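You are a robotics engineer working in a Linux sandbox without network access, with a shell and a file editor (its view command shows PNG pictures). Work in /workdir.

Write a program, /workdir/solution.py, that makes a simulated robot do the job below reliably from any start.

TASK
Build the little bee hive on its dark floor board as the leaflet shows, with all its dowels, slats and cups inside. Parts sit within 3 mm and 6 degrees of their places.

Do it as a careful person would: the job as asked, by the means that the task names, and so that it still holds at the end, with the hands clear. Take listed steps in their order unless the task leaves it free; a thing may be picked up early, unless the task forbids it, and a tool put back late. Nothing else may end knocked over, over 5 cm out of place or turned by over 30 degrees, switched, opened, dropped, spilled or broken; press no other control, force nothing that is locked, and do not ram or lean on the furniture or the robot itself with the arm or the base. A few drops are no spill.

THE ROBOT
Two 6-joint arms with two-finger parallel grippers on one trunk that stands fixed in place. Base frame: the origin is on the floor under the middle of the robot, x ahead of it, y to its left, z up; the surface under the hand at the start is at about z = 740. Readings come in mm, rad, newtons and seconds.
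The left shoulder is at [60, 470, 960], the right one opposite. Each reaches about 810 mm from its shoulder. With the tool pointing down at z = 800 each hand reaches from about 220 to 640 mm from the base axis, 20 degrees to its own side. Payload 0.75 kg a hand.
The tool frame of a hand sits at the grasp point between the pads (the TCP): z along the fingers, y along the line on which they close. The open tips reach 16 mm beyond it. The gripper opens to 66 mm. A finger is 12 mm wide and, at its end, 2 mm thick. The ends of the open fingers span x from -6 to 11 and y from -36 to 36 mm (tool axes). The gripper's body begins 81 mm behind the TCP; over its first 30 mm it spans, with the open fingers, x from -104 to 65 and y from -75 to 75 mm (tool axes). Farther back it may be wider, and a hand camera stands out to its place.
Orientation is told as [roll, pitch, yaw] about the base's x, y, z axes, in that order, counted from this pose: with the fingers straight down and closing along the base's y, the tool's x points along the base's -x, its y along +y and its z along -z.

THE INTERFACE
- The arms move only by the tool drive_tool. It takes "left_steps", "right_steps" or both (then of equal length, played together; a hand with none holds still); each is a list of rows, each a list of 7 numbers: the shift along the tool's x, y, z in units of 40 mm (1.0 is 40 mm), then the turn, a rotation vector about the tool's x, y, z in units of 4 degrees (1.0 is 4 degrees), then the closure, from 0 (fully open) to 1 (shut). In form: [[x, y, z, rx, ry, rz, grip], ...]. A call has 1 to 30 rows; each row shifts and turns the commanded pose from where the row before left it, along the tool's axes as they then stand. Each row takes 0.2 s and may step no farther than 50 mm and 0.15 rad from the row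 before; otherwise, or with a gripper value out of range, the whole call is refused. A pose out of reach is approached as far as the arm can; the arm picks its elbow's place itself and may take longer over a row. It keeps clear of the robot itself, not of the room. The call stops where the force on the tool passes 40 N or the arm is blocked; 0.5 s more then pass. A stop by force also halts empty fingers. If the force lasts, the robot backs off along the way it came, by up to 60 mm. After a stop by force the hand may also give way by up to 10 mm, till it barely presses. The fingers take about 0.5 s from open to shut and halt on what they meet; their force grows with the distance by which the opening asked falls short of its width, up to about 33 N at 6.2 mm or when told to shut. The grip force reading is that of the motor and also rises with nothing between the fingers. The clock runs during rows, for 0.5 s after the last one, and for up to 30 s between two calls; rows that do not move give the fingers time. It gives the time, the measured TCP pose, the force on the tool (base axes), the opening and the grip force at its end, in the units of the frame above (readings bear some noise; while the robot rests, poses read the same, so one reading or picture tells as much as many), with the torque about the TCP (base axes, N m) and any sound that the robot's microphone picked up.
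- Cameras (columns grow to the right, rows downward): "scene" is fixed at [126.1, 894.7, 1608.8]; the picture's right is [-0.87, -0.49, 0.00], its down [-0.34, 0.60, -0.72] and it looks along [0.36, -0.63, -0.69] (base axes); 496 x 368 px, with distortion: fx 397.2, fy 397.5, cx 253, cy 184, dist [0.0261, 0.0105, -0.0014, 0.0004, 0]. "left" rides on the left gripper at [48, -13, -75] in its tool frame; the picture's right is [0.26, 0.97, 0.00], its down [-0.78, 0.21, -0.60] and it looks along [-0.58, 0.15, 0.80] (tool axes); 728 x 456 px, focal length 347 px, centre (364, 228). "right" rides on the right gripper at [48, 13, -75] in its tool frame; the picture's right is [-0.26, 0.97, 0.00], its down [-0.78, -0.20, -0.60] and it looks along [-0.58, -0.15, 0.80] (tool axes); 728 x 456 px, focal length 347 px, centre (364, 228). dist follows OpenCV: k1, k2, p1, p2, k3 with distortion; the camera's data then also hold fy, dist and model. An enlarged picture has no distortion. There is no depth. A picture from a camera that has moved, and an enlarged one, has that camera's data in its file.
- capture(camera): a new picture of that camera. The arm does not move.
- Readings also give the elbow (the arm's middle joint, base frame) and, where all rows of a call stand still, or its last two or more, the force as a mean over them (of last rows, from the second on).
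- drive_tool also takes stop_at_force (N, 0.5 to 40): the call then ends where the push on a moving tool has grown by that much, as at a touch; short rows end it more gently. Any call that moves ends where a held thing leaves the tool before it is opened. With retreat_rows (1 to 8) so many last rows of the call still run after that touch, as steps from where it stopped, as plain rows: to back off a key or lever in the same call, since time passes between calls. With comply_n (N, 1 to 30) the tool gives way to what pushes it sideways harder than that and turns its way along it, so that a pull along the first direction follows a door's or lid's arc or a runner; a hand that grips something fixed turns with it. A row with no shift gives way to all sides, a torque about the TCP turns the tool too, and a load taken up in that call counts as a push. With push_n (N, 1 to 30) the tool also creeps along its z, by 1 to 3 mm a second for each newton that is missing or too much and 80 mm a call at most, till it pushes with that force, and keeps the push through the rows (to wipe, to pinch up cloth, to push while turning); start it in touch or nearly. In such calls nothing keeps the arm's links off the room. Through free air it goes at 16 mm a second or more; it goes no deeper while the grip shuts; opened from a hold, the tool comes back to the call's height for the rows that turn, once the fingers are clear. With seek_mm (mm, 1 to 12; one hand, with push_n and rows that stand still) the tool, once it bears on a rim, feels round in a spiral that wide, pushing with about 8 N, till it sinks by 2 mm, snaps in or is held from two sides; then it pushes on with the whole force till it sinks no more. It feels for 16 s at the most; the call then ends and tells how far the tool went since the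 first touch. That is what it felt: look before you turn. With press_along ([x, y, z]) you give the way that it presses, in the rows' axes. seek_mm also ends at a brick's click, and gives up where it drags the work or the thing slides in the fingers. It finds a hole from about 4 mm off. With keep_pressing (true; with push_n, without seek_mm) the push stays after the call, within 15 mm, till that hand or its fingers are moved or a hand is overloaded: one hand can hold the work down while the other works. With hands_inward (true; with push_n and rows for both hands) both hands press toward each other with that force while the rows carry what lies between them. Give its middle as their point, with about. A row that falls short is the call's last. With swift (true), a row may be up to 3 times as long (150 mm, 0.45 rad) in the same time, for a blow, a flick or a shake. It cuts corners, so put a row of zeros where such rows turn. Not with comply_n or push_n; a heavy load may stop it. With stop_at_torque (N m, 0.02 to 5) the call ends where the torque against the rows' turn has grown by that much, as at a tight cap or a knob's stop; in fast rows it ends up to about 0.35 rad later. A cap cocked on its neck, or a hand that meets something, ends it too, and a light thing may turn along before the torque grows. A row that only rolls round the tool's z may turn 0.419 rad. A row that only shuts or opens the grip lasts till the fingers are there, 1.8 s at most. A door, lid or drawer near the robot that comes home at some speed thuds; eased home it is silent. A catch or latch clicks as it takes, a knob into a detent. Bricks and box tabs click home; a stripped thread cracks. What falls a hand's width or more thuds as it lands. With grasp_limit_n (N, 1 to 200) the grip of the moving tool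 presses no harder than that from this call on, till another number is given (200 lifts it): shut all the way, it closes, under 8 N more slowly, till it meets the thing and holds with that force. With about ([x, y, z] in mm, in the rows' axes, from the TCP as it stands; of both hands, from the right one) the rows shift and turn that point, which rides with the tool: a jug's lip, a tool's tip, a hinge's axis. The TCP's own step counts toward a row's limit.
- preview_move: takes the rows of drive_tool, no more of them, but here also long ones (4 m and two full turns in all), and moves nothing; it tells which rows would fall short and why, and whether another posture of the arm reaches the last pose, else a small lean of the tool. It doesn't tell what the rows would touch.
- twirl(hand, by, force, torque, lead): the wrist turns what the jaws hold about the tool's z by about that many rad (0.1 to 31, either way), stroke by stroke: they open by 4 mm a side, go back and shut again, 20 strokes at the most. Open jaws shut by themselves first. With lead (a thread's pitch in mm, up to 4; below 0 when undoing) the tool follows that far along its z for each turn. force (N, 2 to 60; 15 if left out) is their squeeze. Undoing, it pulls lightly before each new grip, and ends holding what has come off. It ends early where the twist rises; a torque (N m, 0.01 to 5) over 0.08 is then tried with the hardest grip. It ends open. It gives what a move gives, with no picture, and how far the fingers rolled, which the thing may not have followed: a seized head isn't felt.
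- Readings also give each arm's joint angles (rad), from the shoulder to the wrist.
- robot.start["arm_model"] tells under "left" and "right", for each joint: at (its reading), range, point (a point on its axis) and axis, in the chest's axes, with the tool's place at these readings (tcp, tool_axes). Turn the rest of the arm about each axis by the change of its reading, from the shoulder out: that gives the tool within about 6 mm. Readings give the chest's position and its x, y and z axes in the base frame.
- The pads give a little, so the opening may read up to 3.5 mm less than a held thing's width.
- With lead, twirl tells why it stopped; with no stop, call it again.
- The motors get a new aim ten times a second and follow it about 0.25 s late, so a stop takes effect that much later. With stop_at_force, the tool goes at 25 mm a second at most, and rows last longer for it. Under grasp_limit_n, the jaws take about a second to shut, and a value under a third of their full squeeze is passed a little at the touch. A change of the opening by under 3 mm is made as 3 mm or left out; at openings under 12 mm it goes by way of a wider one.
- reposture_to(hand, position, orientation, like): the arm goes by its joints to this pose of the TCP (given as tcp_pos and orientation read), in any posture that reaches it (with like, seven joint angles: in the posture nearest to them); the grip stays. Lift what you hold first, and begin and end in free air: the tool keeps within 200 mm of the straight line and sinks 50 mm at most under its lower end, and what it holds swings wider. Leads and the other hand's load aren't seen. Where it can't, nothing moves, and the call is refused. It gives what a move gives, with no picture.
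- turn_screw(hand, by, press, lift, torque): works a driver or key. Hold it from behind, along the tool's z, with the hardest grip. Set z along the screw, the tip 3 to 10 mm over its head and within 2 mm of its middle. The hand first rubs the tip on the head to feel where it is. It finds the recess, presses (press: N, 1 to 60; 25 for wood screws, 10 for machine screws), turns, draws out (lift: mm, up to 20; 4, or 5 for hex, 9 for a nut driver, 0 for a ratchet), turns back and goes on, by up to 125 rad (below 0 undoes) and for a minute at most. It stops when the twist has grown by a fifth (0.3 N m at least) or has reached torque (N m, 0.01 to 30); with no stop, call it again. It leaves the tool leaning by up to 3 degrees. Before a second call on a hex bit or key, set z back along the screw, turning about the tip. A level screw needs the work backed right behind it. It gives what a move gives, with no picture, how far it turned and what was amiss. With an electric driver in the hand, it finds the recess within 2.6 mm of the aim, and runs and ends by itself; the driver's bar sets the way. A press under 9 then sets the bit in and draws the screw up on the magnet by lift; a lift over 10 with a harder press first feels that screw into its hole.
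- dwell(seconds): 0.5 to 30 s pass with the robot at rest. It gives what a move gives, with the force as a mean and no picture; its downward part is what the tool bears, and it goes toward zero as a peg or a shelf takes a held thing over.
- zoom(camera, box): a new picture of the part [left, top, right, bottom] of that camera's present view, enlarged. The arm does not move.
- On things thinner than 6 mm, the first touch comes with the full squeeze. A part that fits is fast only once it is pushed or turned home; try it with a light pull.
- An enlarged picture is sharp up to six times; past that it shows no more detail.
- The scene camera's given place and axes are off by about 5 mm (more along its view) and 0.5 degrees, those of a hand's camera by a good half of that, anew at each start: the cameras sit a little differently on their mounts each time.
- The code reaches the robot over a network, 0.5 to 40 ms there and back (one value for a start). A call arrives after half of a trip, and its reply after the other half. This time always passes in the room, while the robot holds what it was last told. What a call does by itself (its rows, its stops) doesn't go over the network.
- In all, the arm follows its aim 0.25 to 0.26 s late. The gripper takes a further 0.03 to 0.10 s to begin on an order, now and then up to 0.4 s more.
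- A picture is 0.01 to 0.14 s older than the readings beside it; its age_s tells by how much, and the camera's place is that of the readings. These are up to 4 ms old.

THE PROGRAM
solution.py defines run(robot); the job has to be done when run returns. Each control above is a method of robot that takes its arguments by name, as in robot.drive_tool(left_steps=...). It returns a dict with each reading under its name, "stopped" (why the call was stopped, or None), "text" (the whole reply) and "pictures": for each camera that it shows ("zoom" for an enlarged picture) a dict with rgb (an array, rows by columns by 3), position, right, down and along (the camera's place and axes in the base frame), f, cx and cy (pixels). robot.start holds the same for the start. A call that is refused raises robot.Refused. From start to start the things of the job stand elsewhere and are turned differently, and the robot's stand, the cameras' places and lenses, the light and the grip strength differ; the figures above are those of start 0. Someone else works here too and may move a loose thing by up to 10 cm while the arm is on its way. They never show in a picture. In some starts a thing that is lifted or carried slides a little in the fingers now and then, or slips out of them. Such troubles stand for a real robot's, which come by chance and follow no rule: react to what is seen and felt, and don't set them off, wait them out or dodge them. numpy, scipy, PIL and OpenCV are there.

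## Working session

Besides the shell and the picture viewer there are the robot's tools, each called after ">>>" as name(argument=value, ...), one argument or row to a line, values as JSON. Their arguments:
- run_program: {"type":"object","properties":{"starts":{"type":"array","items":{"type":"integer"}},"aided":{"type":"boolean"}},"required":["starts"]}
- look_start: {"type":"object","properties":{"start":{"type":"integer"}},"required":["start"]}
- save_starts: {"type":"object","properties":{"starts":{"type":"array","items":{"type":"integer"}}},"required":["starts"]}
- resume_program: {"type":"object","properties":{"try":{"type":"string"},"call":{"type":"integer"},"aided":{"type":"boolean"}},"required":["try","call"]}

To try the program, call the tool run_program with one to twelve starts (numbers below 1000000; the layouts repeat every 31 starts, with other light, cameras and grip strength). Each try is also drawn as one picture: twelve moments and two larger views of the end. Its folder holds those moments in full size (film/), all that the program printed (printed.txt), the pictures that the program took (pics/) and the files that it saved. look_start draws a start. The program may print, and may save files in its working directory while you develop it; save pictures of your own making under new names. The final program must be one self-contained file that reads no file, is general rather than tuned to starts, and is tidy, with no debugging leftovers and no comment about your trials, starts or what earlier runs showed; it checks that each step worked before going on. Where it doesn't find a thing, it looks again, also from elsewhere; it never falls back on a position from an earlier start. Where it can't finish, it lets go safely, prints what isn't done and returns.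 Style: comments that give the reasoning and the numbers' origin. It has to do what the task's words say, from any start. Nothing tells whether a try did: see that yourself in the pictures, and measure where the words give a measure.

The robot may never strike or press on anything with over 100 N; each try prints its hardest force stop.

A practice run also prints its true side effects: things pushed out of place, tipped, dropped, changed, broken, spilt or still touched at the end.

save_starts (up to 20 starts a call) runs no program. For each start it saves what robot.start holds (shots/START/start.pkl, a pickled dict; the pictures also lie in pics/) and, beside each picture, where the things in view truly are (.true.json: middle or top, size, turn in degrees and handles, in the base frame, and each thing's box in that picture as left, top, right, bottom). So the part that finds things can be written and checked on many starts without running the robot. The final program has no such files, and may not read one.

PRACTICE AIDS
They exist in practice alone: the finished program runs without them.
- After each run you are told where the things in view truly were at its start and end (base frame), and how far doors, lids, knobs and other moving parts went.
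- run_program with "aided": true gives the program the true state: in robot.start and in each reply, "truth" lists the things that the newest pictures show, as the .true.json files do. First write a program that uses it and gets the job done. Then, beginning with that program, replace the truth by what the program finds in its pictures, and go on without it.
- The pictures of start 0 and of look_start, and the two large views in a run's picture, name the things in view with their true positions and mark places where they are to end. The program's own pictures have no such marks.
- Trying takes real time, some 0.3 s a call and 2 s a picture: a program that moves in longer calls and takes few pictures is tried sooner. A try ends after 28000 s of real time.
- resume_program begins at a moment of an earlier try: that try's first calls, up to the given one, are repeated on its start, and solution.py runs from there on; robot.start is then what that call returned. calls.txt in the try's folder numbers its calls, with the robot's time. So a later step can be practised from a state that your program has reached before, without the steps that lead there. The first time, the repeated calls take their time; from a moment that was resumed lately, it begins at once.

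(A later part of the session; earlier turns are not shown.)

View /workdir/view/a.png

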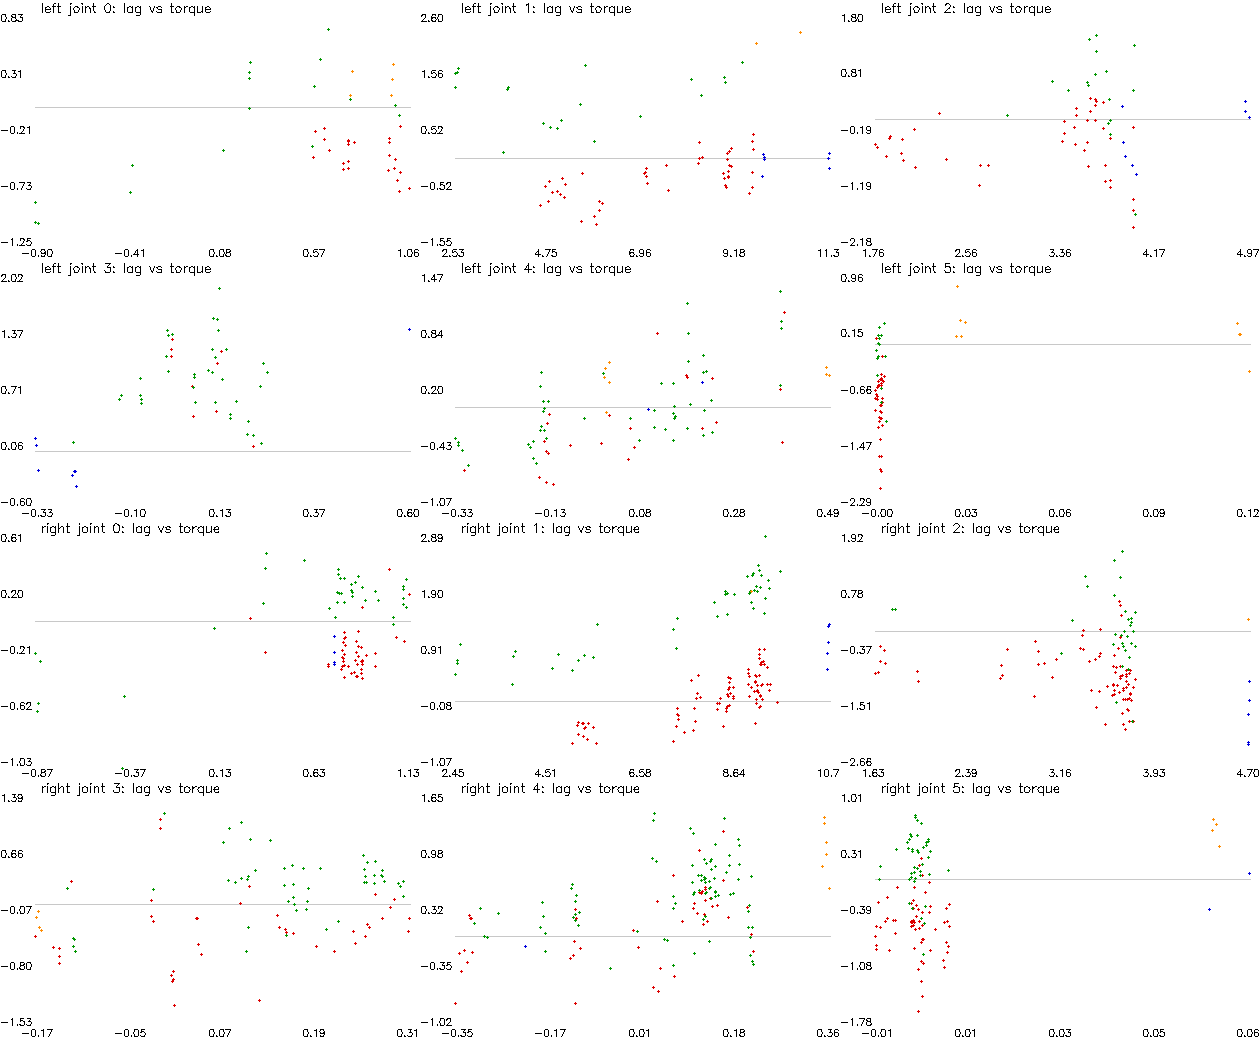

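```bash
cd /workdir && ls && wc -l src/*.py tools/*.py && cat solution.py && cat src/a_base.py src/f_arm.py
```

```text
old
pics
runs
shots
solution.py
src
start0
tools
view
   106 src/a_base.py
   101 src/b_belief.py
   236 src/c_shapes.py
   218 src/d_vision.py
    87 src/e_hunt.py
   274 src/f_arm.py
   114 src/g_bench.py
   188 src/h_plan.py
   236 src/i_skills.py
    68 src/j_job.py
    15 tools/armfit.py
     3 tools/build.py
    18 tools/cam.py
    10 tools/dbg.py
    84 tools/dev.py
    26 tools/dry.py
  1649 tools/hive.py
    30 tools/kin.py
    28 tools/lagdata.py
    21 tools/meas.py
    17 tools/mont.py
    21 tools/notes.py
    23 tools/plan_test.py
    15 tools/plot.py
    15 tools/plot2.py
    40 tools/pshapes.py
    32 tools/replay.py
    20 tools/shapefit.py
    23 tools/survey_test.py
    62 tools/tourfit.py
  3780 total
import sys; sys.path.insert(0,'/workdir/tools')
from dev import *
import traceback
def run(robot):
    R=setup(robot); w=Builder(R)
    try:
        w.survey(); checkpoint(w,'survey')
        for k,step in enumerate(STEPS):
            w.put_in(*step); checkpoint(w,'step %d'%k)
    except Exception:
        note(traceback.format_exc()); checkpoint(w,'failed')
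"""Builds the little bee hive in the order of its leaflet.

The arms are soft and their readings are some degrees off, so everything is done by sight.  Every
picture is matched with the edges of the known parts; that corrects one joint estimate of the
arms' errors, the cameras' mounts and the parts' places.  A planner picks the hand and the grasp
for each part, and hands it on by way of the table where one grasp can't do both ends.

Units are mm, rad and N.  A pose is a 4 x 4 matrix, in the base frame unless said otherwise.
"""
import itertools
import time

import cv2
import numpy as np
from scipy.spatial import ConvexHull
from scipy.spatial.transform import Rotation

cv2.setNumThreads(1)
inv, norm, rad = np.linalg.inv, np.linalg.norm, np.radians

TABLE = 740.0                       # height of the table, from the task
UP = np.array([0.0, 0.0, 1.0])
SIDE = {"left": -1, "right": 1}     # the left arm is the mirror image of the right one


class Trouble(Exception):
    """A step didn't work; the text says how."""


# ---------------------------------------------------------------------------------------------
# Poses.  A twist is six numbers: a shift and a rotation vector.
# ---------------------------------------------------------------------------------------------

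def rot(axis, angle):
    """Rotation about the x, y or z axis (0, 1, 2); the angle may be an array."""
    angle = np.asarray(angle, float)
    i, j = (axis + 1) % 3, (axis + 2) % 3
    R = np.zeros(angle.shape + (3, 3))
    R[..., axis, axis] = 1
    R[..., i, i] = R[..., j, j] = np.cos(angle)
    R[..., j, i] = np.sin(angle)
    R[..., i, j] = -R[..., j, i]
    return R


def pose(R=np.eye(3), p=(0, 0, 0)):
    R, p = np.asarray(R, float), np.asarray(p, float)
    T = np.zeros(np.broadcast_shapes(R.shape[:-2], p.shape[:-1]) + (4, 4))
    T[..., :3, :3], T[..., :3, 3], T[..., 3, 3] = R, p, 1
    return T


def shift(x=0.0, y=0.0, z=0.0):
    return pose(p=np.stack(np.broadcast_arrays(x, y, z), -1))


def turn(axis, angle):
    return pose(rot(axis, angle))


def upright(x, y, z, yaw=0.0):
    return shift(x, y, z) @ turn(2, yaw)


def yaw_of(T):
    return np.arctan2(T[..., 1, 0] - T[..., 0, 1], T[..., 0, 0] + T[..., 1, 1])


def lean_of(T):
    return np.arccos(np.clip(T[..., 2, 2], -1, 1))


def apply(T, points):
    return np.asarray(points, float) @ np.swapaxes(T[..., :3, :3], -1, -2) + (
        T[:3, 3] if T.ndim == 2 else T[..., None, :3, 3])


def twist(x):
    x = np.asarray(x, float)
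    return pose(cv2.Rodrigues(x[3:].copy())[0], x[:3])


def between(A, B):
    """The shift and the rotation vector, in base axes, that take pose A to pose B."""
    return np.r_[B[:3, 3] - A[:3, 3], Rotation.from_matrix(B[:3, :3] @ A[:3, :3].T).as_rotvec()]


def untwist(T):
    return between(np.eye(4), T)


def moved(T, x):
    """T shifted, and turned about its own origin, by the twist x in base axes."""
    return pose(twist(x)[:3, :3] @ T[:3, :3], T[:3, 3] + x[:3])


def adjoint(T):
    """Takes a small twist in the frame T to the same motion in the frame that T is given in."""
    R = T[:3, :3]
    return np.block([[R, np.cross(T[:3, 3], R, axis=0)], [np.zeros((3, 3)), R]])


def spread(shift_mm, turn_deg):
    """Six standard deviations; each argument is one number or one for each of x, y, z."""
    return np.r_[np.broadcast_to(shift_mm, 3), rad(np.broadcast_to(turn_deg, 3))].astype(float)


# ---------------------------------------------------------------------------------------------
# The arms.  Link lengths and joint ranges are those of robot.start["arm_model"].
# ---------------------------------------------------------------------------------------------

UPPER_ARM, FOREARM, HAND = np.array([59.55, 0, 300]), 300.0, 199.7
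DOWN = np.diag([-1.0, 1.0, -1.0])       # the tool's axes with the fingers straight down
# Only one posture is used: elbow up and short of stretched (0.2), wrist bent down.
LOWEST = np.array([-2.2, -1.2, 0.36, -2.6, 0.25, -2.9])
HIGHEST = np.array([2.2, 1.215, 2.6, 2.6, 2.1, 2.9])


def shoulder(hand):
    return shift(60, -470 * SIDE[hand], 960)


def chain(hand, q):
    """The tool's pose on the shoulder, and each joint's axis and a point on it."""
    s, q = SIDE[hand], np.transpose(q)
    upper = rot(2, s * q[0]) @ rot(1, q[1])
    fore = upper @ rot(1, q[2])
    bent = fore @ rot(2, s * q[3]) @ rot(1, q[4])
    elbow = upper @ UPPER_ARM
    wrist = elbow + FOREARM * fore[..., 2]
    axes = [s * UP + 0 * elbow, upper[..., 1], fore[..., 1], s * fore[..., 2], bent[..., 1], s * bent[..., 2]]
    points = [0 * elbow, 0 * elbow, elbow, wrist, wrist, wrist]
    return pose(bent @ rot(2, s * q[5]), wrist + HAND * bent[..., 2]), np.array(axes), np.array(points)


def joint_jacobian(hand, q):
    """The tool's shift and turn, in base axes, for a turn of each joint."""
    T, axes, points = chain(hand, q)
    return np.c_[np.cross(axes, T[:3, 3] - points), axes].T


def solve(hand, T):
    """The joint angles for tool poses on the shoulder; out of reach, the elbow is stretched."""
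    s, upper, kink = SIDE[hand], norm(UPPER_ARM), np.arctan2(UPPER_ARM[0], UPPER_ARM[2])
    w = T[..., :3, 3] - HAND * T[..., :3, 2]
    waist = np.arctan2(w[..., 1], w[..., 0])
    bend = np.arccos(np.clip(((w * w).sum(-1) - upper ** 2 - FOREARM ** 2) / (2 * upper * FOREARM), -1, 1))
    lift = np.arctan2(norm(w[..., :2], axis=-1), w[..., 2]) - kink - np.arctan2(
        FOREARM * np.sin(bend), upper + FOREARM * np.cos(bend))
    M = np.swapaxes(rot(2, waist) @ rot(1, lift + bend + kink), -1, -2) @ T[..., :3, :3]
    return np.stack([s * waist, lift, bend + kink, s * np.arctan2(M[..., 1, 2], M[..., 0, 2]),
                     np.arccos(np.clip(M[..., 2, 2], -1, 1)), s * np.arctan2(M[..., 2, 1], -M[..., 2, 0])], -1)


def slack(q):
    """How far, in rad, the joints are from the nearest end of the range in use."""
    return np.minimum(q - LOWEST, HIGHEST - q).min(-1)


def pointing(heading, tilt):
    """The tool's axes with the fingers tilted from straight down toward the heading."""
    return rot(2, heading) @ rot(1, -np.asarray(tilt)) @ DOWN


class Links(Frame):
    """The arm from the shoulder to the tool.  Its local is the joints' offsets from their readings."""

    def __init__(self, belief, base, hand):
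        # Seen against the parts, the wrist's readings are off by some degrees, the others by under one.
        super().__init__(belief, base, np.zeros(6), rad([0.8, 0.5, 0.6, 3, 3.5, 3.5]))
        self.hand, self.q = hand, None

    def stepped(self, step):
        return self.local if step is None else self.local + step[self.index]

    def on_parent(self, step):
        return chain(self.hand, self.q + self.stepped(step))[0]

    def own_jacobian(self):
        _, axes, points = chain(self.hand, self.q + self.local)
        return adjoint(self.parent.T) @ np.c_[np.cross(points, axes), axes].T


# The gripper in its tool frame, measured in pictures of it; a finger's y counts from its face.
TIP_X, TIP_Z = 2.9, 16.0                # the middle of a fingertip's edge, which is 9.5 mm long
FINGER = [np.array([(-1.9, 0.2, 16), (7.6, 0.2, 16), (7.6, 2.9, 16), (-1.9, 2.9, 16), (18.5, 4, -36),
                    (18.5, 24, -36), (-20.5, 5, -36), (-20.5, 24, -36)]),
          np.array([(x, y, z) for x, z in ((18, -36), (26, -42), (29.5, -50), (27, -58), (20, -75),
                                           (-20, -36), (-28, -54), (-24, -75)) for y in (4.5, 26)])]
BODY = [np.array(list(itertools.product(*sides)), float) for sides in (
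    ((-32, 32), (-76, 76), (-108, -70)),        # the rail
    ((25, 68), (-28, 28), (-92, -66)),          # the camera
    ((-106, -25), (-28, 28), (-145, -95)),      # the housing opposite it
    ((-34, 34), (-34, 34), (-240, -100)))]      # the wrist
FULL_GAP = 66.0


def fingers(gap):
    return [(piece + [0, gap / 2, 0]) * [1, k, 1] for k in (-1, 1) for piece in FINGER]


def finger_edges(gap):
    s = Shape()
    for k in (-1, 1):
        y = gap / 2 + 0.2
        s.line((-1.9, k * y, 16), (7.6, k * y, 16))
        s.line((-1.9, k * y, 16), (-19.7, k * (y + 4.9), -34))
        s.line((7.6, k * (y + 2.9), 16), (13.9, k * (y + 15.2), -14))
    return s


class Arm:
    """Moves one arm, in terms of where its tool truly is.

    The motors are aimed past the wanted angles by what the joints will lag: the sag under the
    arm's weight, and the friction against the way each joint turns.
    """

    WANDER = spread(0.45, 0.13)         # what the offsets of base and joints leave unexplained

    def __init__(self, robot, belief, hand):
        self.robot, self.belief, self.hand, s = robot, belief, hand, SIDE[hand]
        self.base = Frame(belief, None, shoulder(hand), spread([12, 4, 1.5], [0.3, 0.3, 0]))
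        self.links = Links(belief, self.base, hand)
        self.tool = Frame(belief, self.links, np.eye(4), self.WANDER)
        mount = pose(rot(2, rad(90 + 14.85 * s)) @ rot(0, rad(-36.65)), (48.3, 12.6 * s, -74.9))
        self.camera = Frame(belief, self.tool, mount, spread([2, 2, 5], 0.3))
        self.tips = Part(belief, "fingers", self.tool, np.eye(4), spread(0, 0))
        self.held, self.load, self.grip = None, 0.0, 0.0
        self.learnt = np.zeros((3, 6))      # lag beyond the model: joints at rest, going up, going down
        self.note(robot.start)
        self.aim, self.wanted, self.way = chain(hand, self.q)[0], self.q, np.zeros(6, int)

    @property
    def aligned(self):
        """Whether pictures have told how far the wrist's readings are off."""
        return self.belief.P[self.links.index, self.links.index].diagonal().max() < rad(1) ** 2

    def note(self, reply):
        """Takes in the readings.  The joint angles come in coarse steps, so the pose refines them."""
        h = self.hand
        q = np.delete(reply[h + "_joint angles"], 2)
        read = pose(Rotation.from_euler("xyz", reply[h + "_orientation"]).as_matrix() @ DOWN, reply[h + "_tcp_pos"])
        noise = spread(0.1, 0.05)
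        J = joint_jacobian(h, q) / noise[:, None]
        miss = between(shoulder(h) @ chain(h, q)[0], read) / noise
        self.q = q + np.linalg.solve(J.T @ J + np.eye(6) / 0.001 ** 2, J.T @ miss)
        self.gap, self.force = reply[h + "_finger_gap"], np.array(reply[h + "_wrist_force"])
        self.suppose(self.q)

    def suppose(self, q):
        """Sets the frames to these readings.  What wanders is forgotten over about half a rad."""
        if self.links.q is not None:
            self.belief.fade(self.tool, np.exp(-2 * norm(q - self.links.q)), self.WANDER)
        self.links.q = q

    def joints_for(self, T):
        """The readings at which the tool truly is at T."""
        return solve(self.hand, inv(self.base.T) @ T @ inv(self.tool.local)) - self.links.local

    def tool_at(self, q):
        return self.base.T @ chain(self.hand, q + self.links.local)[0] @ self.tool.local

    def lag(self, q, way, push=0.0):
        """By how much the joints fall behind their aims while the held part presses down with push.

        way is 1, -1 or 0 (at rest) for each joint.  Masses (kg) are those of this kind of arm;
        stiffness (degrees for each N m) and friction (degrees) were fitted to its readings.
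        """
        T, axes, points = chain(self.hand, q)
        masses = [(1, 0.8, 0.68 * points[2]), (2, 0.73, 0.38 * points[2] + 0.62 * points[3]),
                  (5, 0.77, apply(T, (-8, 0, -135)))]
        if self.held:
            masses.append((5, self.load - push / 9.81, apply(T @ self.held.local, (0, 0, 20))))
        torque = sum((np.cross(at - points, -9.81e-3 * kg * UP) * axes).sum(1) * (np.arange(6) <= last)
                     for last, kg, at in masses)
        friction = np.array([0.2, 0.37, 0.35, 0.2, 0.2, 0.35]) + [0, 0.05, 0, 0, 0, 0] * np.abs(torque)
        return rad([0, 0.16, 0.145, 1.15, 1, 1] * torque - way * friction) + self.learnt[way, range(6)]

    def drive(self, aims, **options):
        """Sends the motors through these joint angles, one to a row (0.2 s)."""
        rows = []
        for q in aims:
            step = between(self.aim, chain(self.hand, q)[0])
            pieces = int(max(norm(step[:3]) / 48, norm(step[3:]) / 0.145)) + 1      # a row's limits
            for _ in range(pieces):
                before, self.aim = self.aim, moved(self.aim, step / pieces)
                rows.append([*map(float, untwist(inv(before) @ self.aim) / spread(40, 4)), self.grip])
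        for k in range(0, len(rows), 30):
            reply = self.robot.drive_tool(**{self.hand + "_steps": rows[k:k + 30]}, **options)
            self.note(reply)
            if reply["stopped"]:
                self.aim = chain(self.hand, self.q - self.lag(self.q, np.zeros(6, int)))[0]
                raise Trouble("the %s arm was stopped: %s" % (self.hand, reply["stopped"]))

    def follow(self, path, pushes=0.0, onward=False):
        """Moves through these readings, one to a row.  With onward it carries on from where the last
        move was to end, not from where it did, and so leaves joints alone that needn't turn."""
        last, aims = self.wanted if onward else self.q, []
        for q, push in zip(path, np.broadcast_to(pushes, len(path))):
            turning = np.abs(q - last) > rad(0.1)
            self.way = np.where(turning, np.sign(q - last), self.way).astype(int)
            last = np.where(turning, q, last)
            aims.append(q - self.lag(q, self.way, push))
        self.wanted = path[-1]
        self.drive(aims)
        move_note(self, path, aims, pushes, onward)

    def learn(self, gain, joints=True):
        """Takes in how far the joints ended from where they were wanted, in free air."""
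        self.learnt[self.way, range(6)] += gain * np.clip(self.q - self.wanted, -0.01, 0.01) * joints
        self.learnt[0] = self.learnt[1:].mean(0)

    def fly(self, path, gain=0.4):
        turned = np.abs(path[-1] - [self.q, *path][-4:][0]) > rad(0.4)
        self.follow(path)
        self.learn(gain, turned)

    def rows_between(self, a, b, pace):
        """Readings on a straight line from a to b, about pace mm of the hand's way apart, eased."""
        step = joint_jacobian(self.hand, (a + b) / 2) @ (b - a)
        count = int(max(norm(step[:3]), 300 * norm(step[3:]), 200 * np.abs(b - a).max()) / pace) + 1
        s = np.linspace(0, 1, count + 1 + (count > 2))[1:]
        return a + (0.5 * s + 0.25 - 0.25 * np.cos(np.pi * s))[:, None] * (b - a)

    def line(self, start, end, pace):
        """Readings that take the tool on a straight line between two poses, about pace mm apart."""
        step = between(start, end)
        count = int(max(norm(step[:3]), 150 * norm(step[3:])) / pace) + 1
        path = self.joints_for(np.array([moved(start, step * k / count) for k in range(1, count + 1)]))
        if slack(path).min() < -0.17 or np.abs(path[0] - self.q).max() > 1:
            note("reach", self.q, path)
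            raise Trouble("the %s arm can't reach there" % self.hand)
        return path

    def go(self, T, pace=15):
        self.fly(self.line(self.tool.T, T, pace))

    def approach(self, T):
        """Comes to T from a little above, to about half a mm once the lag is learnt.  Small steps
        stick, so every joint turns by a degree or more, the way it will turn on going farther down;
        the others' ways are picked so that the hand comes in as steeply as it can."""
        q = self.joints_for(T)
        down = q - self.joints_for(shift(z=12) @ T)
        ways = np.array(list(itertools.product((-1, 1), repeat=6)))
        ways = ways[((ways * down > 0) | (np.abs(down) < rad(0.3))).all(1)]
        steps = ways * np.maximum(np.abs(down), rad([0.8, 0.8, 0.8, 1.3, 1.3, 1.3]))
        motion = steps @ joint_jacobian(self.hand, q)[:3].T
        step = steps[np.argmin(norm(motion[:, :2], axis=1) + 0.5 * motion[:, 2] - 0.3 * ways @ self.way)]
        self.fly(q - np.array([1, 1, 0.6, 0.25, 0])[:, None] * step, 0.7)

    def polar(self, inward, radius, z, tilt):
        """A tool pose by its angle from straight ahead (degrees, toward the other arm) and its tilt."""
        heading = rad(inward) * SIDE[self.hand]
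        return pose(pointing(heading, rad(tilt)), apply(shoulder(self.hand) @ turn(2, heading), (radius, 0, z - 960)))

    def ask_gap(self, gap):
        self.grip = float(np.clip(1 - gap / FULL_GAP, 0, 1))

    def set_grip(self, gap, **options):
        self.ask_gap(gap)
        self.note(self.robot.drive_tool(**{self.hand + "_steps": [[0] * 6 + [self.grip]]}, **options))

    def picture(self, masked=True):
        """A view from the hand's camera.  It is up to 0.14 s old, so the arm first comes to rest."""
        time.sleep(0.3)
        view = View(self.robot.capture(camera=self.hand)["pictures"][self.hand], self)
        for piece in fingers(self.gap) if masked else ():
            view.paint_robot(apply(inv(self.camera.local), piece), view.f / 110)
        return view

    def find_mount(self):
        """The camera sits some mm off its told place; its own view of the fingers tells how."""
        for gap in (FULL_GAP, 30, 12, FULL_GAP):
            self.set_grip(gap)
            self.tips.shape = finger_edges(self.gap)
            fit = Fit(self.picture(masked=False), [self.tips])
            if fit.quality()[0] > 0.6:
                fit.accept()
```

```bash
cd /workdir && cat src/b_belief.py src/c_shapes.py
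```

```text
# ---------------------------------------------------------------------------------------------
# What is known: a tree of frames whose errors share one covariance (a Kalman filter)
# ---------------------------------------------------------------------------------------------

class Belief:
    def __init__(self):
        self.frames, self.P = [], np.zeros((0, 0))

    def add(self, frame, sigma):
        n = len(self.P)
        self.frames.append(frame)
        self.P = np.pad(self.P, (0, 6))
        self.P[n:, n:] = np.diag(sigma ** 2)
        return slice(n, n + 6)

    def save(self):
        return self.P.copy(), [(frame, frame.parent, frame.local) for frame in self.frames]

    def restore(self, saved):
        self.P, self.frames = saved[0].copy(), [entry[0] for entry in saved[1]]
        for frame, frame.parent, frame.local in saved[1]:
            pass

    def correct(self, step, gained):
        for frame in self.frames:
            frame.local = frame.stepped(step)
        self.P = self.P - gained
        self.P = (self.P + self.P.T) / 2

    def jacobian(self, frame, reference, about):
        """How the errors move the frame against the reference, as a twist in the frame about."""
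        J = frame.jacobian() - (reference.jacobian() if reference else 0)
        return adjoint(inv(about)) @ J

    def doubt(self, frame, reference, about):
        J = self.jacobian(frame, reference, about)
        return np.sqrt(np.maximum(((J @ self.P) * J).sum(1), 0))

    def tie(self, frame, reference, about, miss, sigma):
        """Takes in that the frame lies off its estimate by the twist miss, within sigma."""
        known = np.isfinite(sigma)
        J = self.jacobian(frame, reference, about)[known]
        gain = self.P @ J.T @ inv(J @ self.P @ J.T + np.diag(sigma[known] ** 2))
        self.correct(gain @ miss[known], gain @ J @ self.P)

    def loosen(self, frame, sigma, about=None):
        """Allows that the frame has moved by so much (in the frame about, else its own)."""
        L = np.diag(sigma) if about is None else adjoint(inv(frame.T) @ about) * sigma
        self.P[frame.index, frame.index] += L @ L.T

    def fade(self, frame, keep, sigma):
        """Keeps only a share of what is known of a frame that is sigma off its parent."""
        frame.local = twist(keep * untwist(frame.local))
        self.P[frame.index] *= keep
        self.P[:, frame.index] *= keep
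        self.loosen(frame, sigma * np.sqrt(1 - keep ** 2))

    def attach(self, frame, parent):
        """From now on the frame rides with this parent (None: the room)."""
        T = frame.T
        J = self.jacobian(frame, parent, T)
        self.P[frame.index] = J @ self.P
        self.P[:, frame.index] = self.P @ J.T
        frame.parent, frame.local = parent, inv(parent.T) @ T if parent else T

    def put(self, frame, parent, local, sigma):
        """Forgets where the frame was and takes it to be at local on the parent."""
        self.fade(frame, 0, sigma)
        frame.parent, frame.local = parent, local


class Frame:
    """A pose on its parent; its error is a twist in its own axes."""

    def __init__(self, belief, parent, local, sigma):
        self.belief, self.parent, self.local = belief, parent, local
        self.index = belief.add(self, sigma)

    @property
    def T(self):
        return self.pose()

    def stepped(self, step):
        return self.local if step is None else self.local @ twist(step[self.index])

    def on_parent(self, step):
        return self.stepped(step)

    def pose(self, step=None):
        """The pose, if the errors of all frames were as in step."""
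        return self.parent.pose(step) @ self.on_parent(step) if self.parent else self.on_parent(step)

    def own_jacobian(self):
        return adjoint(self.T)

    def jacobian(self):
        J = self.parent.jacobian() if self.parent else np.zeros((6, len(self.belief.P)))
        J[:, self.index] = self.own_jacobian()
        return J


# ---------------------------------------------------------------------------------------------
# The parts.  Each part's frame is as it sits in the finished hive: the origin is under its
# middle, x points to the back, z up.  Sizes were measured in enlarged pictures.
# ---------------------------------------------------------------------------------------------

# Colours as log(red / green), log(blue / green) and log brightness, each less that of the grey
# table: the mean and the spread that they show in pictures.
PAINTS = dict(
    wood=((0.26, -0.30, 0.0), (0.07, 0.06, 0.35)), dark=((0.28, -0.20, -0.18), (0.06, 0.07, 0.35)),
    pale=((0.12, -0.24, 0.15), (0.06, 0.07, 0.35)), bamboo=((0.0, -0.37, 0.2), (0.08, 0.12, 0.35)),
    blue=((-0.5, 0.47, -0.4), (0.2, 0.17, 0.6)), yellow=((0.15, -1.05, -0.25), (0.1, 0.35, 0.6)),
    white=((-0.02, 0.04, 0.1), (0.06, 0.06, 0.4)), green=((-0.57, -0.34, -0.25), (0.15, 0.15, 0.6)),
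    red=((0.9, -0.11, -0.55), (0.22, 0.15, 0.6)), orange=((0.5, -0.9, -0.55), (0.15, 0.33, 0.7)),
    brown=((0.33, -0.11, -0.5), (0.07, 0.07, 0.35)), paper=((-0.02, 0.04, 0.45), (0.06, 0.06, 0.2)))


def grid(x0, x1, y0, y1, z0, z1, pitch):
    """Points that fill a block, a face or a line, at most pitch apart."""
    axes = [np.linspace(a, b, int(np.ceil(abs(b - a) / pitch)) + 1) for a, b in ((x0, x1), (y0, y1), (z0, z1))]
    return np.stack(np.meshgrid(*axes), -1).reshape(-1, 3)


def square(x, y, z, pitch):
    """Points on the level outline of a rectangle that reaches x and y from the middle."""
    return np.vstack([grid(*sides, z, z, pitch) for k in (-1, 1)
                      for sides in ((-x, x, k * y, k * y), (k * x, k * x, -y, y))])


def ring(r, z, count):
    a = np.arange(count) * 2 * np.pi / count
    return np.c_[r * np.cos(a), r * np.sin(a), z + 0 * a]


class Shape:
    """A part's sharp edges (as points 1 mm apart), its colours and its bulk (blocks and barrels)."""

    def __init__(self):
        self.points, self.tangents = np.zeros((0, 3)), np.zeros((0, 3))
        self.marks = np.zeros(0, bool)      # edges that tell the part's front from its other sides
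        self.small = np.zeros(0, bool)      # holes, notches and the like
        self.blocks, self.barrels = np.zeros((0, 2, 3)), []
        self.pieces = []                    # the corners of each block and barrel
        self.cloud = np.zeros((0, 3))       # points all over the underside
        self.skin = []                      # paint, points, their normal or None, weight

    def paint(self, name, points, normal=None, weight=1.0):
        """Points of this colour; with a weight below 0, points beside the part that aren't."""
        self.skin.append((name, points, normal, weight))
        return self

    def add(self, points, tangents, mark):
        self.points = np.vstack([self.points, points])
        self.tangents = np.vstack([self.tangents, np.broadcast_to(tangents, points.shape)])
        self.marks = np.r_[self.marks, np.full(len(points), mark)]
        self.small = np.r_[self.small, np.full(len(points), len(points) < 50)]
        return self

    def line(self, a, b, mark=False):
        a, b = np.array(a, float), np.array(b, float)
        length = norm(b - a)
        along = np.arange(1.0, length - 0.9)            # corners are rounded: leave them out
        return self.add(a + along[:, None] * (b - a) / length, (b - a) / length, mark)

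    def outline(self, corners, mark=False):
        for a, b in zip(corners, corners[1:] + corners[:1]):
            self.line(a, b, mark)
        return self

    def rect(self, x0, x1, y0, y1, z, mark=False):
        return self.outline([(x0, y0, z), (x1, y0, z), (x1, y1, z), (x0, y1, z)], mark)

    def circle(self, centre, r, mark=False, axis=2):
        out = np.roll(ring(1, 0, max(int(2 * np.pi * r), 48)), axis - 2, axis=1)
        return self.add(centre + r * out, np.cross(np.eye(3)[axis], out), mark)

    def wires(self, x0, x1, y0, y1, z0, z1, mark=False):
        for x, y in itertools.product((x0, x1), (y0, y1)):
            self.line((x, y, z0), (x, y, z1), mark)
        return self.rect(x0, x1, y0, y1, z0, mark).rect(x0, x1, y0, y1, z1, mark)

    def bulk(self, x0, x1, y0, y1, z0, z1):
        self.blocks = np.concatenate([self.blocks, [np.sort([(x0, y0, z0), (x1, y1, z1)], 0)]])
        self.pieces.append(grid(x0, x1, y0, y1, z0, z1, 1000))
        self.cloud = np.vstack([self.cloud, grid(x0, x1, y0, y1, z0, z0, 12)])
        return self

    def block(self, *sides, mark=False):
        return self.bulk(*sides).wires(*sides, mark=mark)

    def barrel(self, r, z0, z1):
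        self.barrels.append((r, z0, z1))
        self.pieces.append(np.vstack([ring(r, z0, 12), ring(r, z1, 12)]))
        self.cloud = np.vstack([self.cloud, ring(r, z0, 8)])
        return self

    def edges(self, eye):
        """Points and tangents of all edges, with the outlines of round things as seen from eye."""
        points, tangents = [self.points], [self.tangents]
        for r, z0, z1 in self.barrels:
            z = np.arange(z0 + 0.5, z1, 0.7)
            half = np.arccos(min(r / max(norm(eye[:2]), 1e-6), 1))
            for a in np.arctan2(eye[1], eye[0]) + np.array([-half, half]):
                points.append(np.c_[r * np.cos(a) + 0 * z, r * np.sin(a) + 0 * z, z])
                tangents.append(np.tile(UP, (len(z), 1)))
        extra = (0, sum(map(len, points[1:])))
        return (np.vstack(points), np.vstack(tangents), np.pad(self.marks, extra),
                np.pad(self.small, extra, constant_values=True))

    def hides(self, points, eye, slack=0.35):
        """Which points have this shape between them and the eye (all in the shape's frame)."""
        ray = eye - points
        ray[np.abs(ray) < 1e-9] = 1e-9
        hidden = np.zeros(len(points), bool)
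        if len(self.blocks):
            sides = self.blocks + np.array([slack, -slack])[:, None]
            t = (sides[:, :, None] - points) / ray
            enter, leave = t.min(1).max(-1), t.max(1).min(-1)
            hidden |= (np.maximum(enter, 0) < np.minimum(leave, 1)).any(0)
        for r, z0, z1 in self.barrels:
            t = np.clip((np.array([[z0 + slack], [z1 - slack]]) - points[:, 2]) / ray[:, 2], 0, 1)
            nearest = -(points[:, :2] * ray[:, :2]).sum(1) / (ray[:, :2] ** 2).sum(1)
            nearest = np.clip(nearest, t.min(0), t.max(0))
            hidden |= (t[0] != t[1]) & (norm(points[:, :2] + nearest[:, None] * ray[:, :2], axis=1) < r - slack)
        return hidden


FLOOR_H, NEST_H, BROOD_H, HONEY_H = 30.0, 60.0, 50.0, 45.0
HOLES, HOLE_R = [(-45, 70), (-45, -70)], 5.4        # for the dowels, alike on all three levels
NOTCHES = (36, 0, -36)                              # for the slats, in the nest box
CUP_SEATS, HONEY_FLOOR = [(-12, 27), (-12, -27)], 12.0
LID_PLUG, LID_TOP = 6.0, 22.0


def box_shape(height, colour, notches=()):
    """A frame, 160 mm square, of 20 mm walls."""
    s = Shape().wires(-80, 80, -80, 80, 0, height)
    s.paint("wood", square(73, 73, height, 18)).paint("wood", square(88, 88, height, 22), weight=-0.6)
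    for k in (-1, 1):
        s.bulk(60 * k, 80 * k, -80, 80, 0, height).bulk(-80, 80, 60 * k, 80 * k, 0, height)
        s.paint(colour, grid(80 * k, 80 * k, -66, 66, 12, height - 12, 40), (k, 0, 0), 0.5)
        s.paint(colour, grid(-66, 66, 80 * k, 80 * k, 12, height - 12, 40), (0, k, 0), 0.5)
    wall = [(60, 60)]
    for y in notches:
        wall += [(60, y + 6.5), (70.7, y + 6.5), (70.7, y - 6.5), (60, y - 6.5)]
    wall.append((60, -60))
    return s.outline([(k * x, k * y, height) for k in (1, -1) for x, y in wall])


def make_shapes():
    floor = Shape().block(-110, 95, -100, 100, 0, FLOOR_H)
    nest = box_shape(NEST_H, "blue", NOTCHES).rect(-60, 60, -60, 60, 0).circle((-80, 0, 21.6), 4.5, True, axis=0)
    brood = box_shape(BROOD_H, "yellow").rect(-60, 60, -60, 60, 0)
    for shape, top in ((floor, FLOOR_H), (nest, NEST_H), (brood, BROOD_H)):
        for x, y in HOLES:
            shape.circle((x, y, top), HOLE_R, mark=True)
    honey = box_shape(HONEY_H, "white").bulk(-60, 60, -60, 60, 0, HONEY_FLOOR).rect(42.5, 52, -45, 45, HONEY_FLOOR, True)
    for x, y in CUP_SEATS:
        honey.circle((x, y, HONEY_FLOOR), 15, mark=True)
    lid = Shape().block(-80, 80, -80, 80, LID_PLUG, LID_TOP).bulk(-60, 60, -60, 60, 0, LID_PLUG)
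    lid.circle((0, 0, LID_TOP), 7.5)
    tray = Shape().block(-40, 40, -90, 90, 0, 18).rect(-2.7, 2.7, -74.5, -34.5, 18, mark=True)
    rest = Shape()
    for k in (-1, 1):
        nest.block(-90, -86, k * 13.7, k * 26.3, 0, 30, mark=True).bulk(-86, -80, k * 20.5, k * 26.3, 0, 30)
        lid.block(k * 41.5, k * 58.5, -69.5, 69.5, LID_TOP, 39, mark=True)
        rest.block(k * 40, k * 50, -60, 60, 0, 12)
        for y in (-0.5, 35, 70.5):
            tray.circle((k * 20, y, 18), HOLE_R, mark=True)
    plate = Shape().block(-2.5, 2.5, -20, 20, 0, 50).bulk(-17.5, -2.5, -4, 4, 14, 22)
    plate.circle((-17.5, 0, 18), 5, mark=True, axis=0).circle((-2.5, 0, 18), 5, mark=True, axis=0)
    dowel = Shape().barrel(5, 3, 27).circle((0, 0, 30), 3.3).circle((0, 0, 0), 3.3)
    cup = Shape().barrel(14, 0, 26).circle((0, 0, 0), 14).circle((0, 0, 26), 14).circle((0, 0, 26), 12)
    bung = Shape().barrel(7, 0, 14).barrel(12, 15, 26).circle((0, 0, 0), 7)
    bung.circle((0, 0, 15), 11.8).circle((0, 0, 27), 11.3)
    slat = Shape().block(-70, 70, -6, 6, 0, 8)
    leaflet = Shape().outline([(0, -212.5, 0), (0, 212.5, 0), (142, 212.5, 265), (142, -212.5, 265)])
    for x in range(0, 142, 8):
        leaflet.bulk(x, 200, -212, 212, x * 1.87, (x + 8) * 1.87)
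    for colour, sides in (("green", (14, 32, -160, -122)), ("paper", (3, 3, -205, 205)),
                          ("paper", (136, 136, -205, 40)), ("paper", (10, 130, 208, 208))):
        leaflet.paint(colour, grid(*sides, 0, 0, 14) @ [[1, 0, 1.87], [0, 1, 0], [0, 0, 0]], (-0.88, 0, 0.47))
    for shape, colour, inside, beside in (
            (floor, "dark", grid(-102, 87, -92, 92, 30, 30, 32), square(112, 110, 15, 28) - [7.5, 0, 0]),
            (lid, "green", grid(-72, 72, -72, 72, 22, 22, 25), square(92, 92, 14, 24)),
            (tray, "pale", grid(-33, 33, -83, 83, 18, 18, 24), square(50, 100, 9, 20)),
            (slat, "bamboo", grid(-65, 65, 0, 0, 7, 7, 10), square(80, 15, 4, 20)),
            (plate, "red", grid(0, 0, -15, 15, 6, 44, 10), square(0, 27, 25, 54)),
            (cup, "orange", np.vstack([ring(10, 10, 6), ring(10, 22, 6)]), ring(28, 13, 8)),
            (bung, "brown", np.vstack([ring(7, 18, 6), ring(7, 26, 6)]), ring(22, 20, 8)),
            (dowel, "pale", grid(0, 0, 0, 0, 5, 27, 4), ring(12, 20, 8))):
        shape.paint(colour, inside).paint(colour, beside, weight=-0.7)
    return dict(floor=floor, nest=nest, brood=brood, honey=honey, lid=lid, plate=plate, dowel=dowel, cup=cup,
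                bung=bung, slat=slat, tray=tray, rest=rest, leaflet=leaflet)


SHAPES = make_shapes()


class Part(Frame):
    def __init__(self, belief, kind, parent, local, sigma):
        super().__init__(belief, parent, local, sigma)
        self.kind, self.shape = kind, SHAPES.get(kind)
        self.built = False              # has been put into the hive



def pieces_of(parts):
    return [apply(T, piece) for part in parts for T in [part.T] for piece in part.shape.pieces]


class Relief:
    """How high things stand, as a map with a pixel to the mm.  The hand always comes from above,
    so where it clears this map it also clears all on its way down."""

    CORNER, SIZE = np.array([0, -900]), np.array([1150, 1950])

    def __init__(self, pieces):
        self.pieces, self.maps = sorted(pieces, key=lambda piece: piece[:, 2].max()), {}

    def height(self, points, margin=0):
        """The highest top within margin mm of each point."""
        if margin not in self.maps:
            image = self.maps[margin] = np.full(self.SIZE[::-1], TABLE, np.float32)
            for piece in self.pieces:
                hull = cv2.convexHull(np.round(piece[:, :2] - self.CORNER).astype(np.int32))
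                cv2.fillConvexPoly(image, hull, piece[:, 2].max())
                cv2.polylines(image, [hull], True, piece[:, 2].max(), max(2 * margin, 1))
        ij = np.clip(points[..., :2] - self.CORNER + 0.5, 0, self.SIZE - 1).astype(np.int32)
        return self.maps[margin][ij[..., 1], ij[..., 0]]

    def headroom(self, T, cloud, margin):
        """For each pose, how far the cloud is above all that lies within margin mm of it."""
        room = [(points[..., 2] - self.height(points, margin)).min(-1)
                for k in range(0, len(T), 500) for points in [apply(T[k:k + 500], cloud)]]
        return np.concatenate(room or [[]])
```

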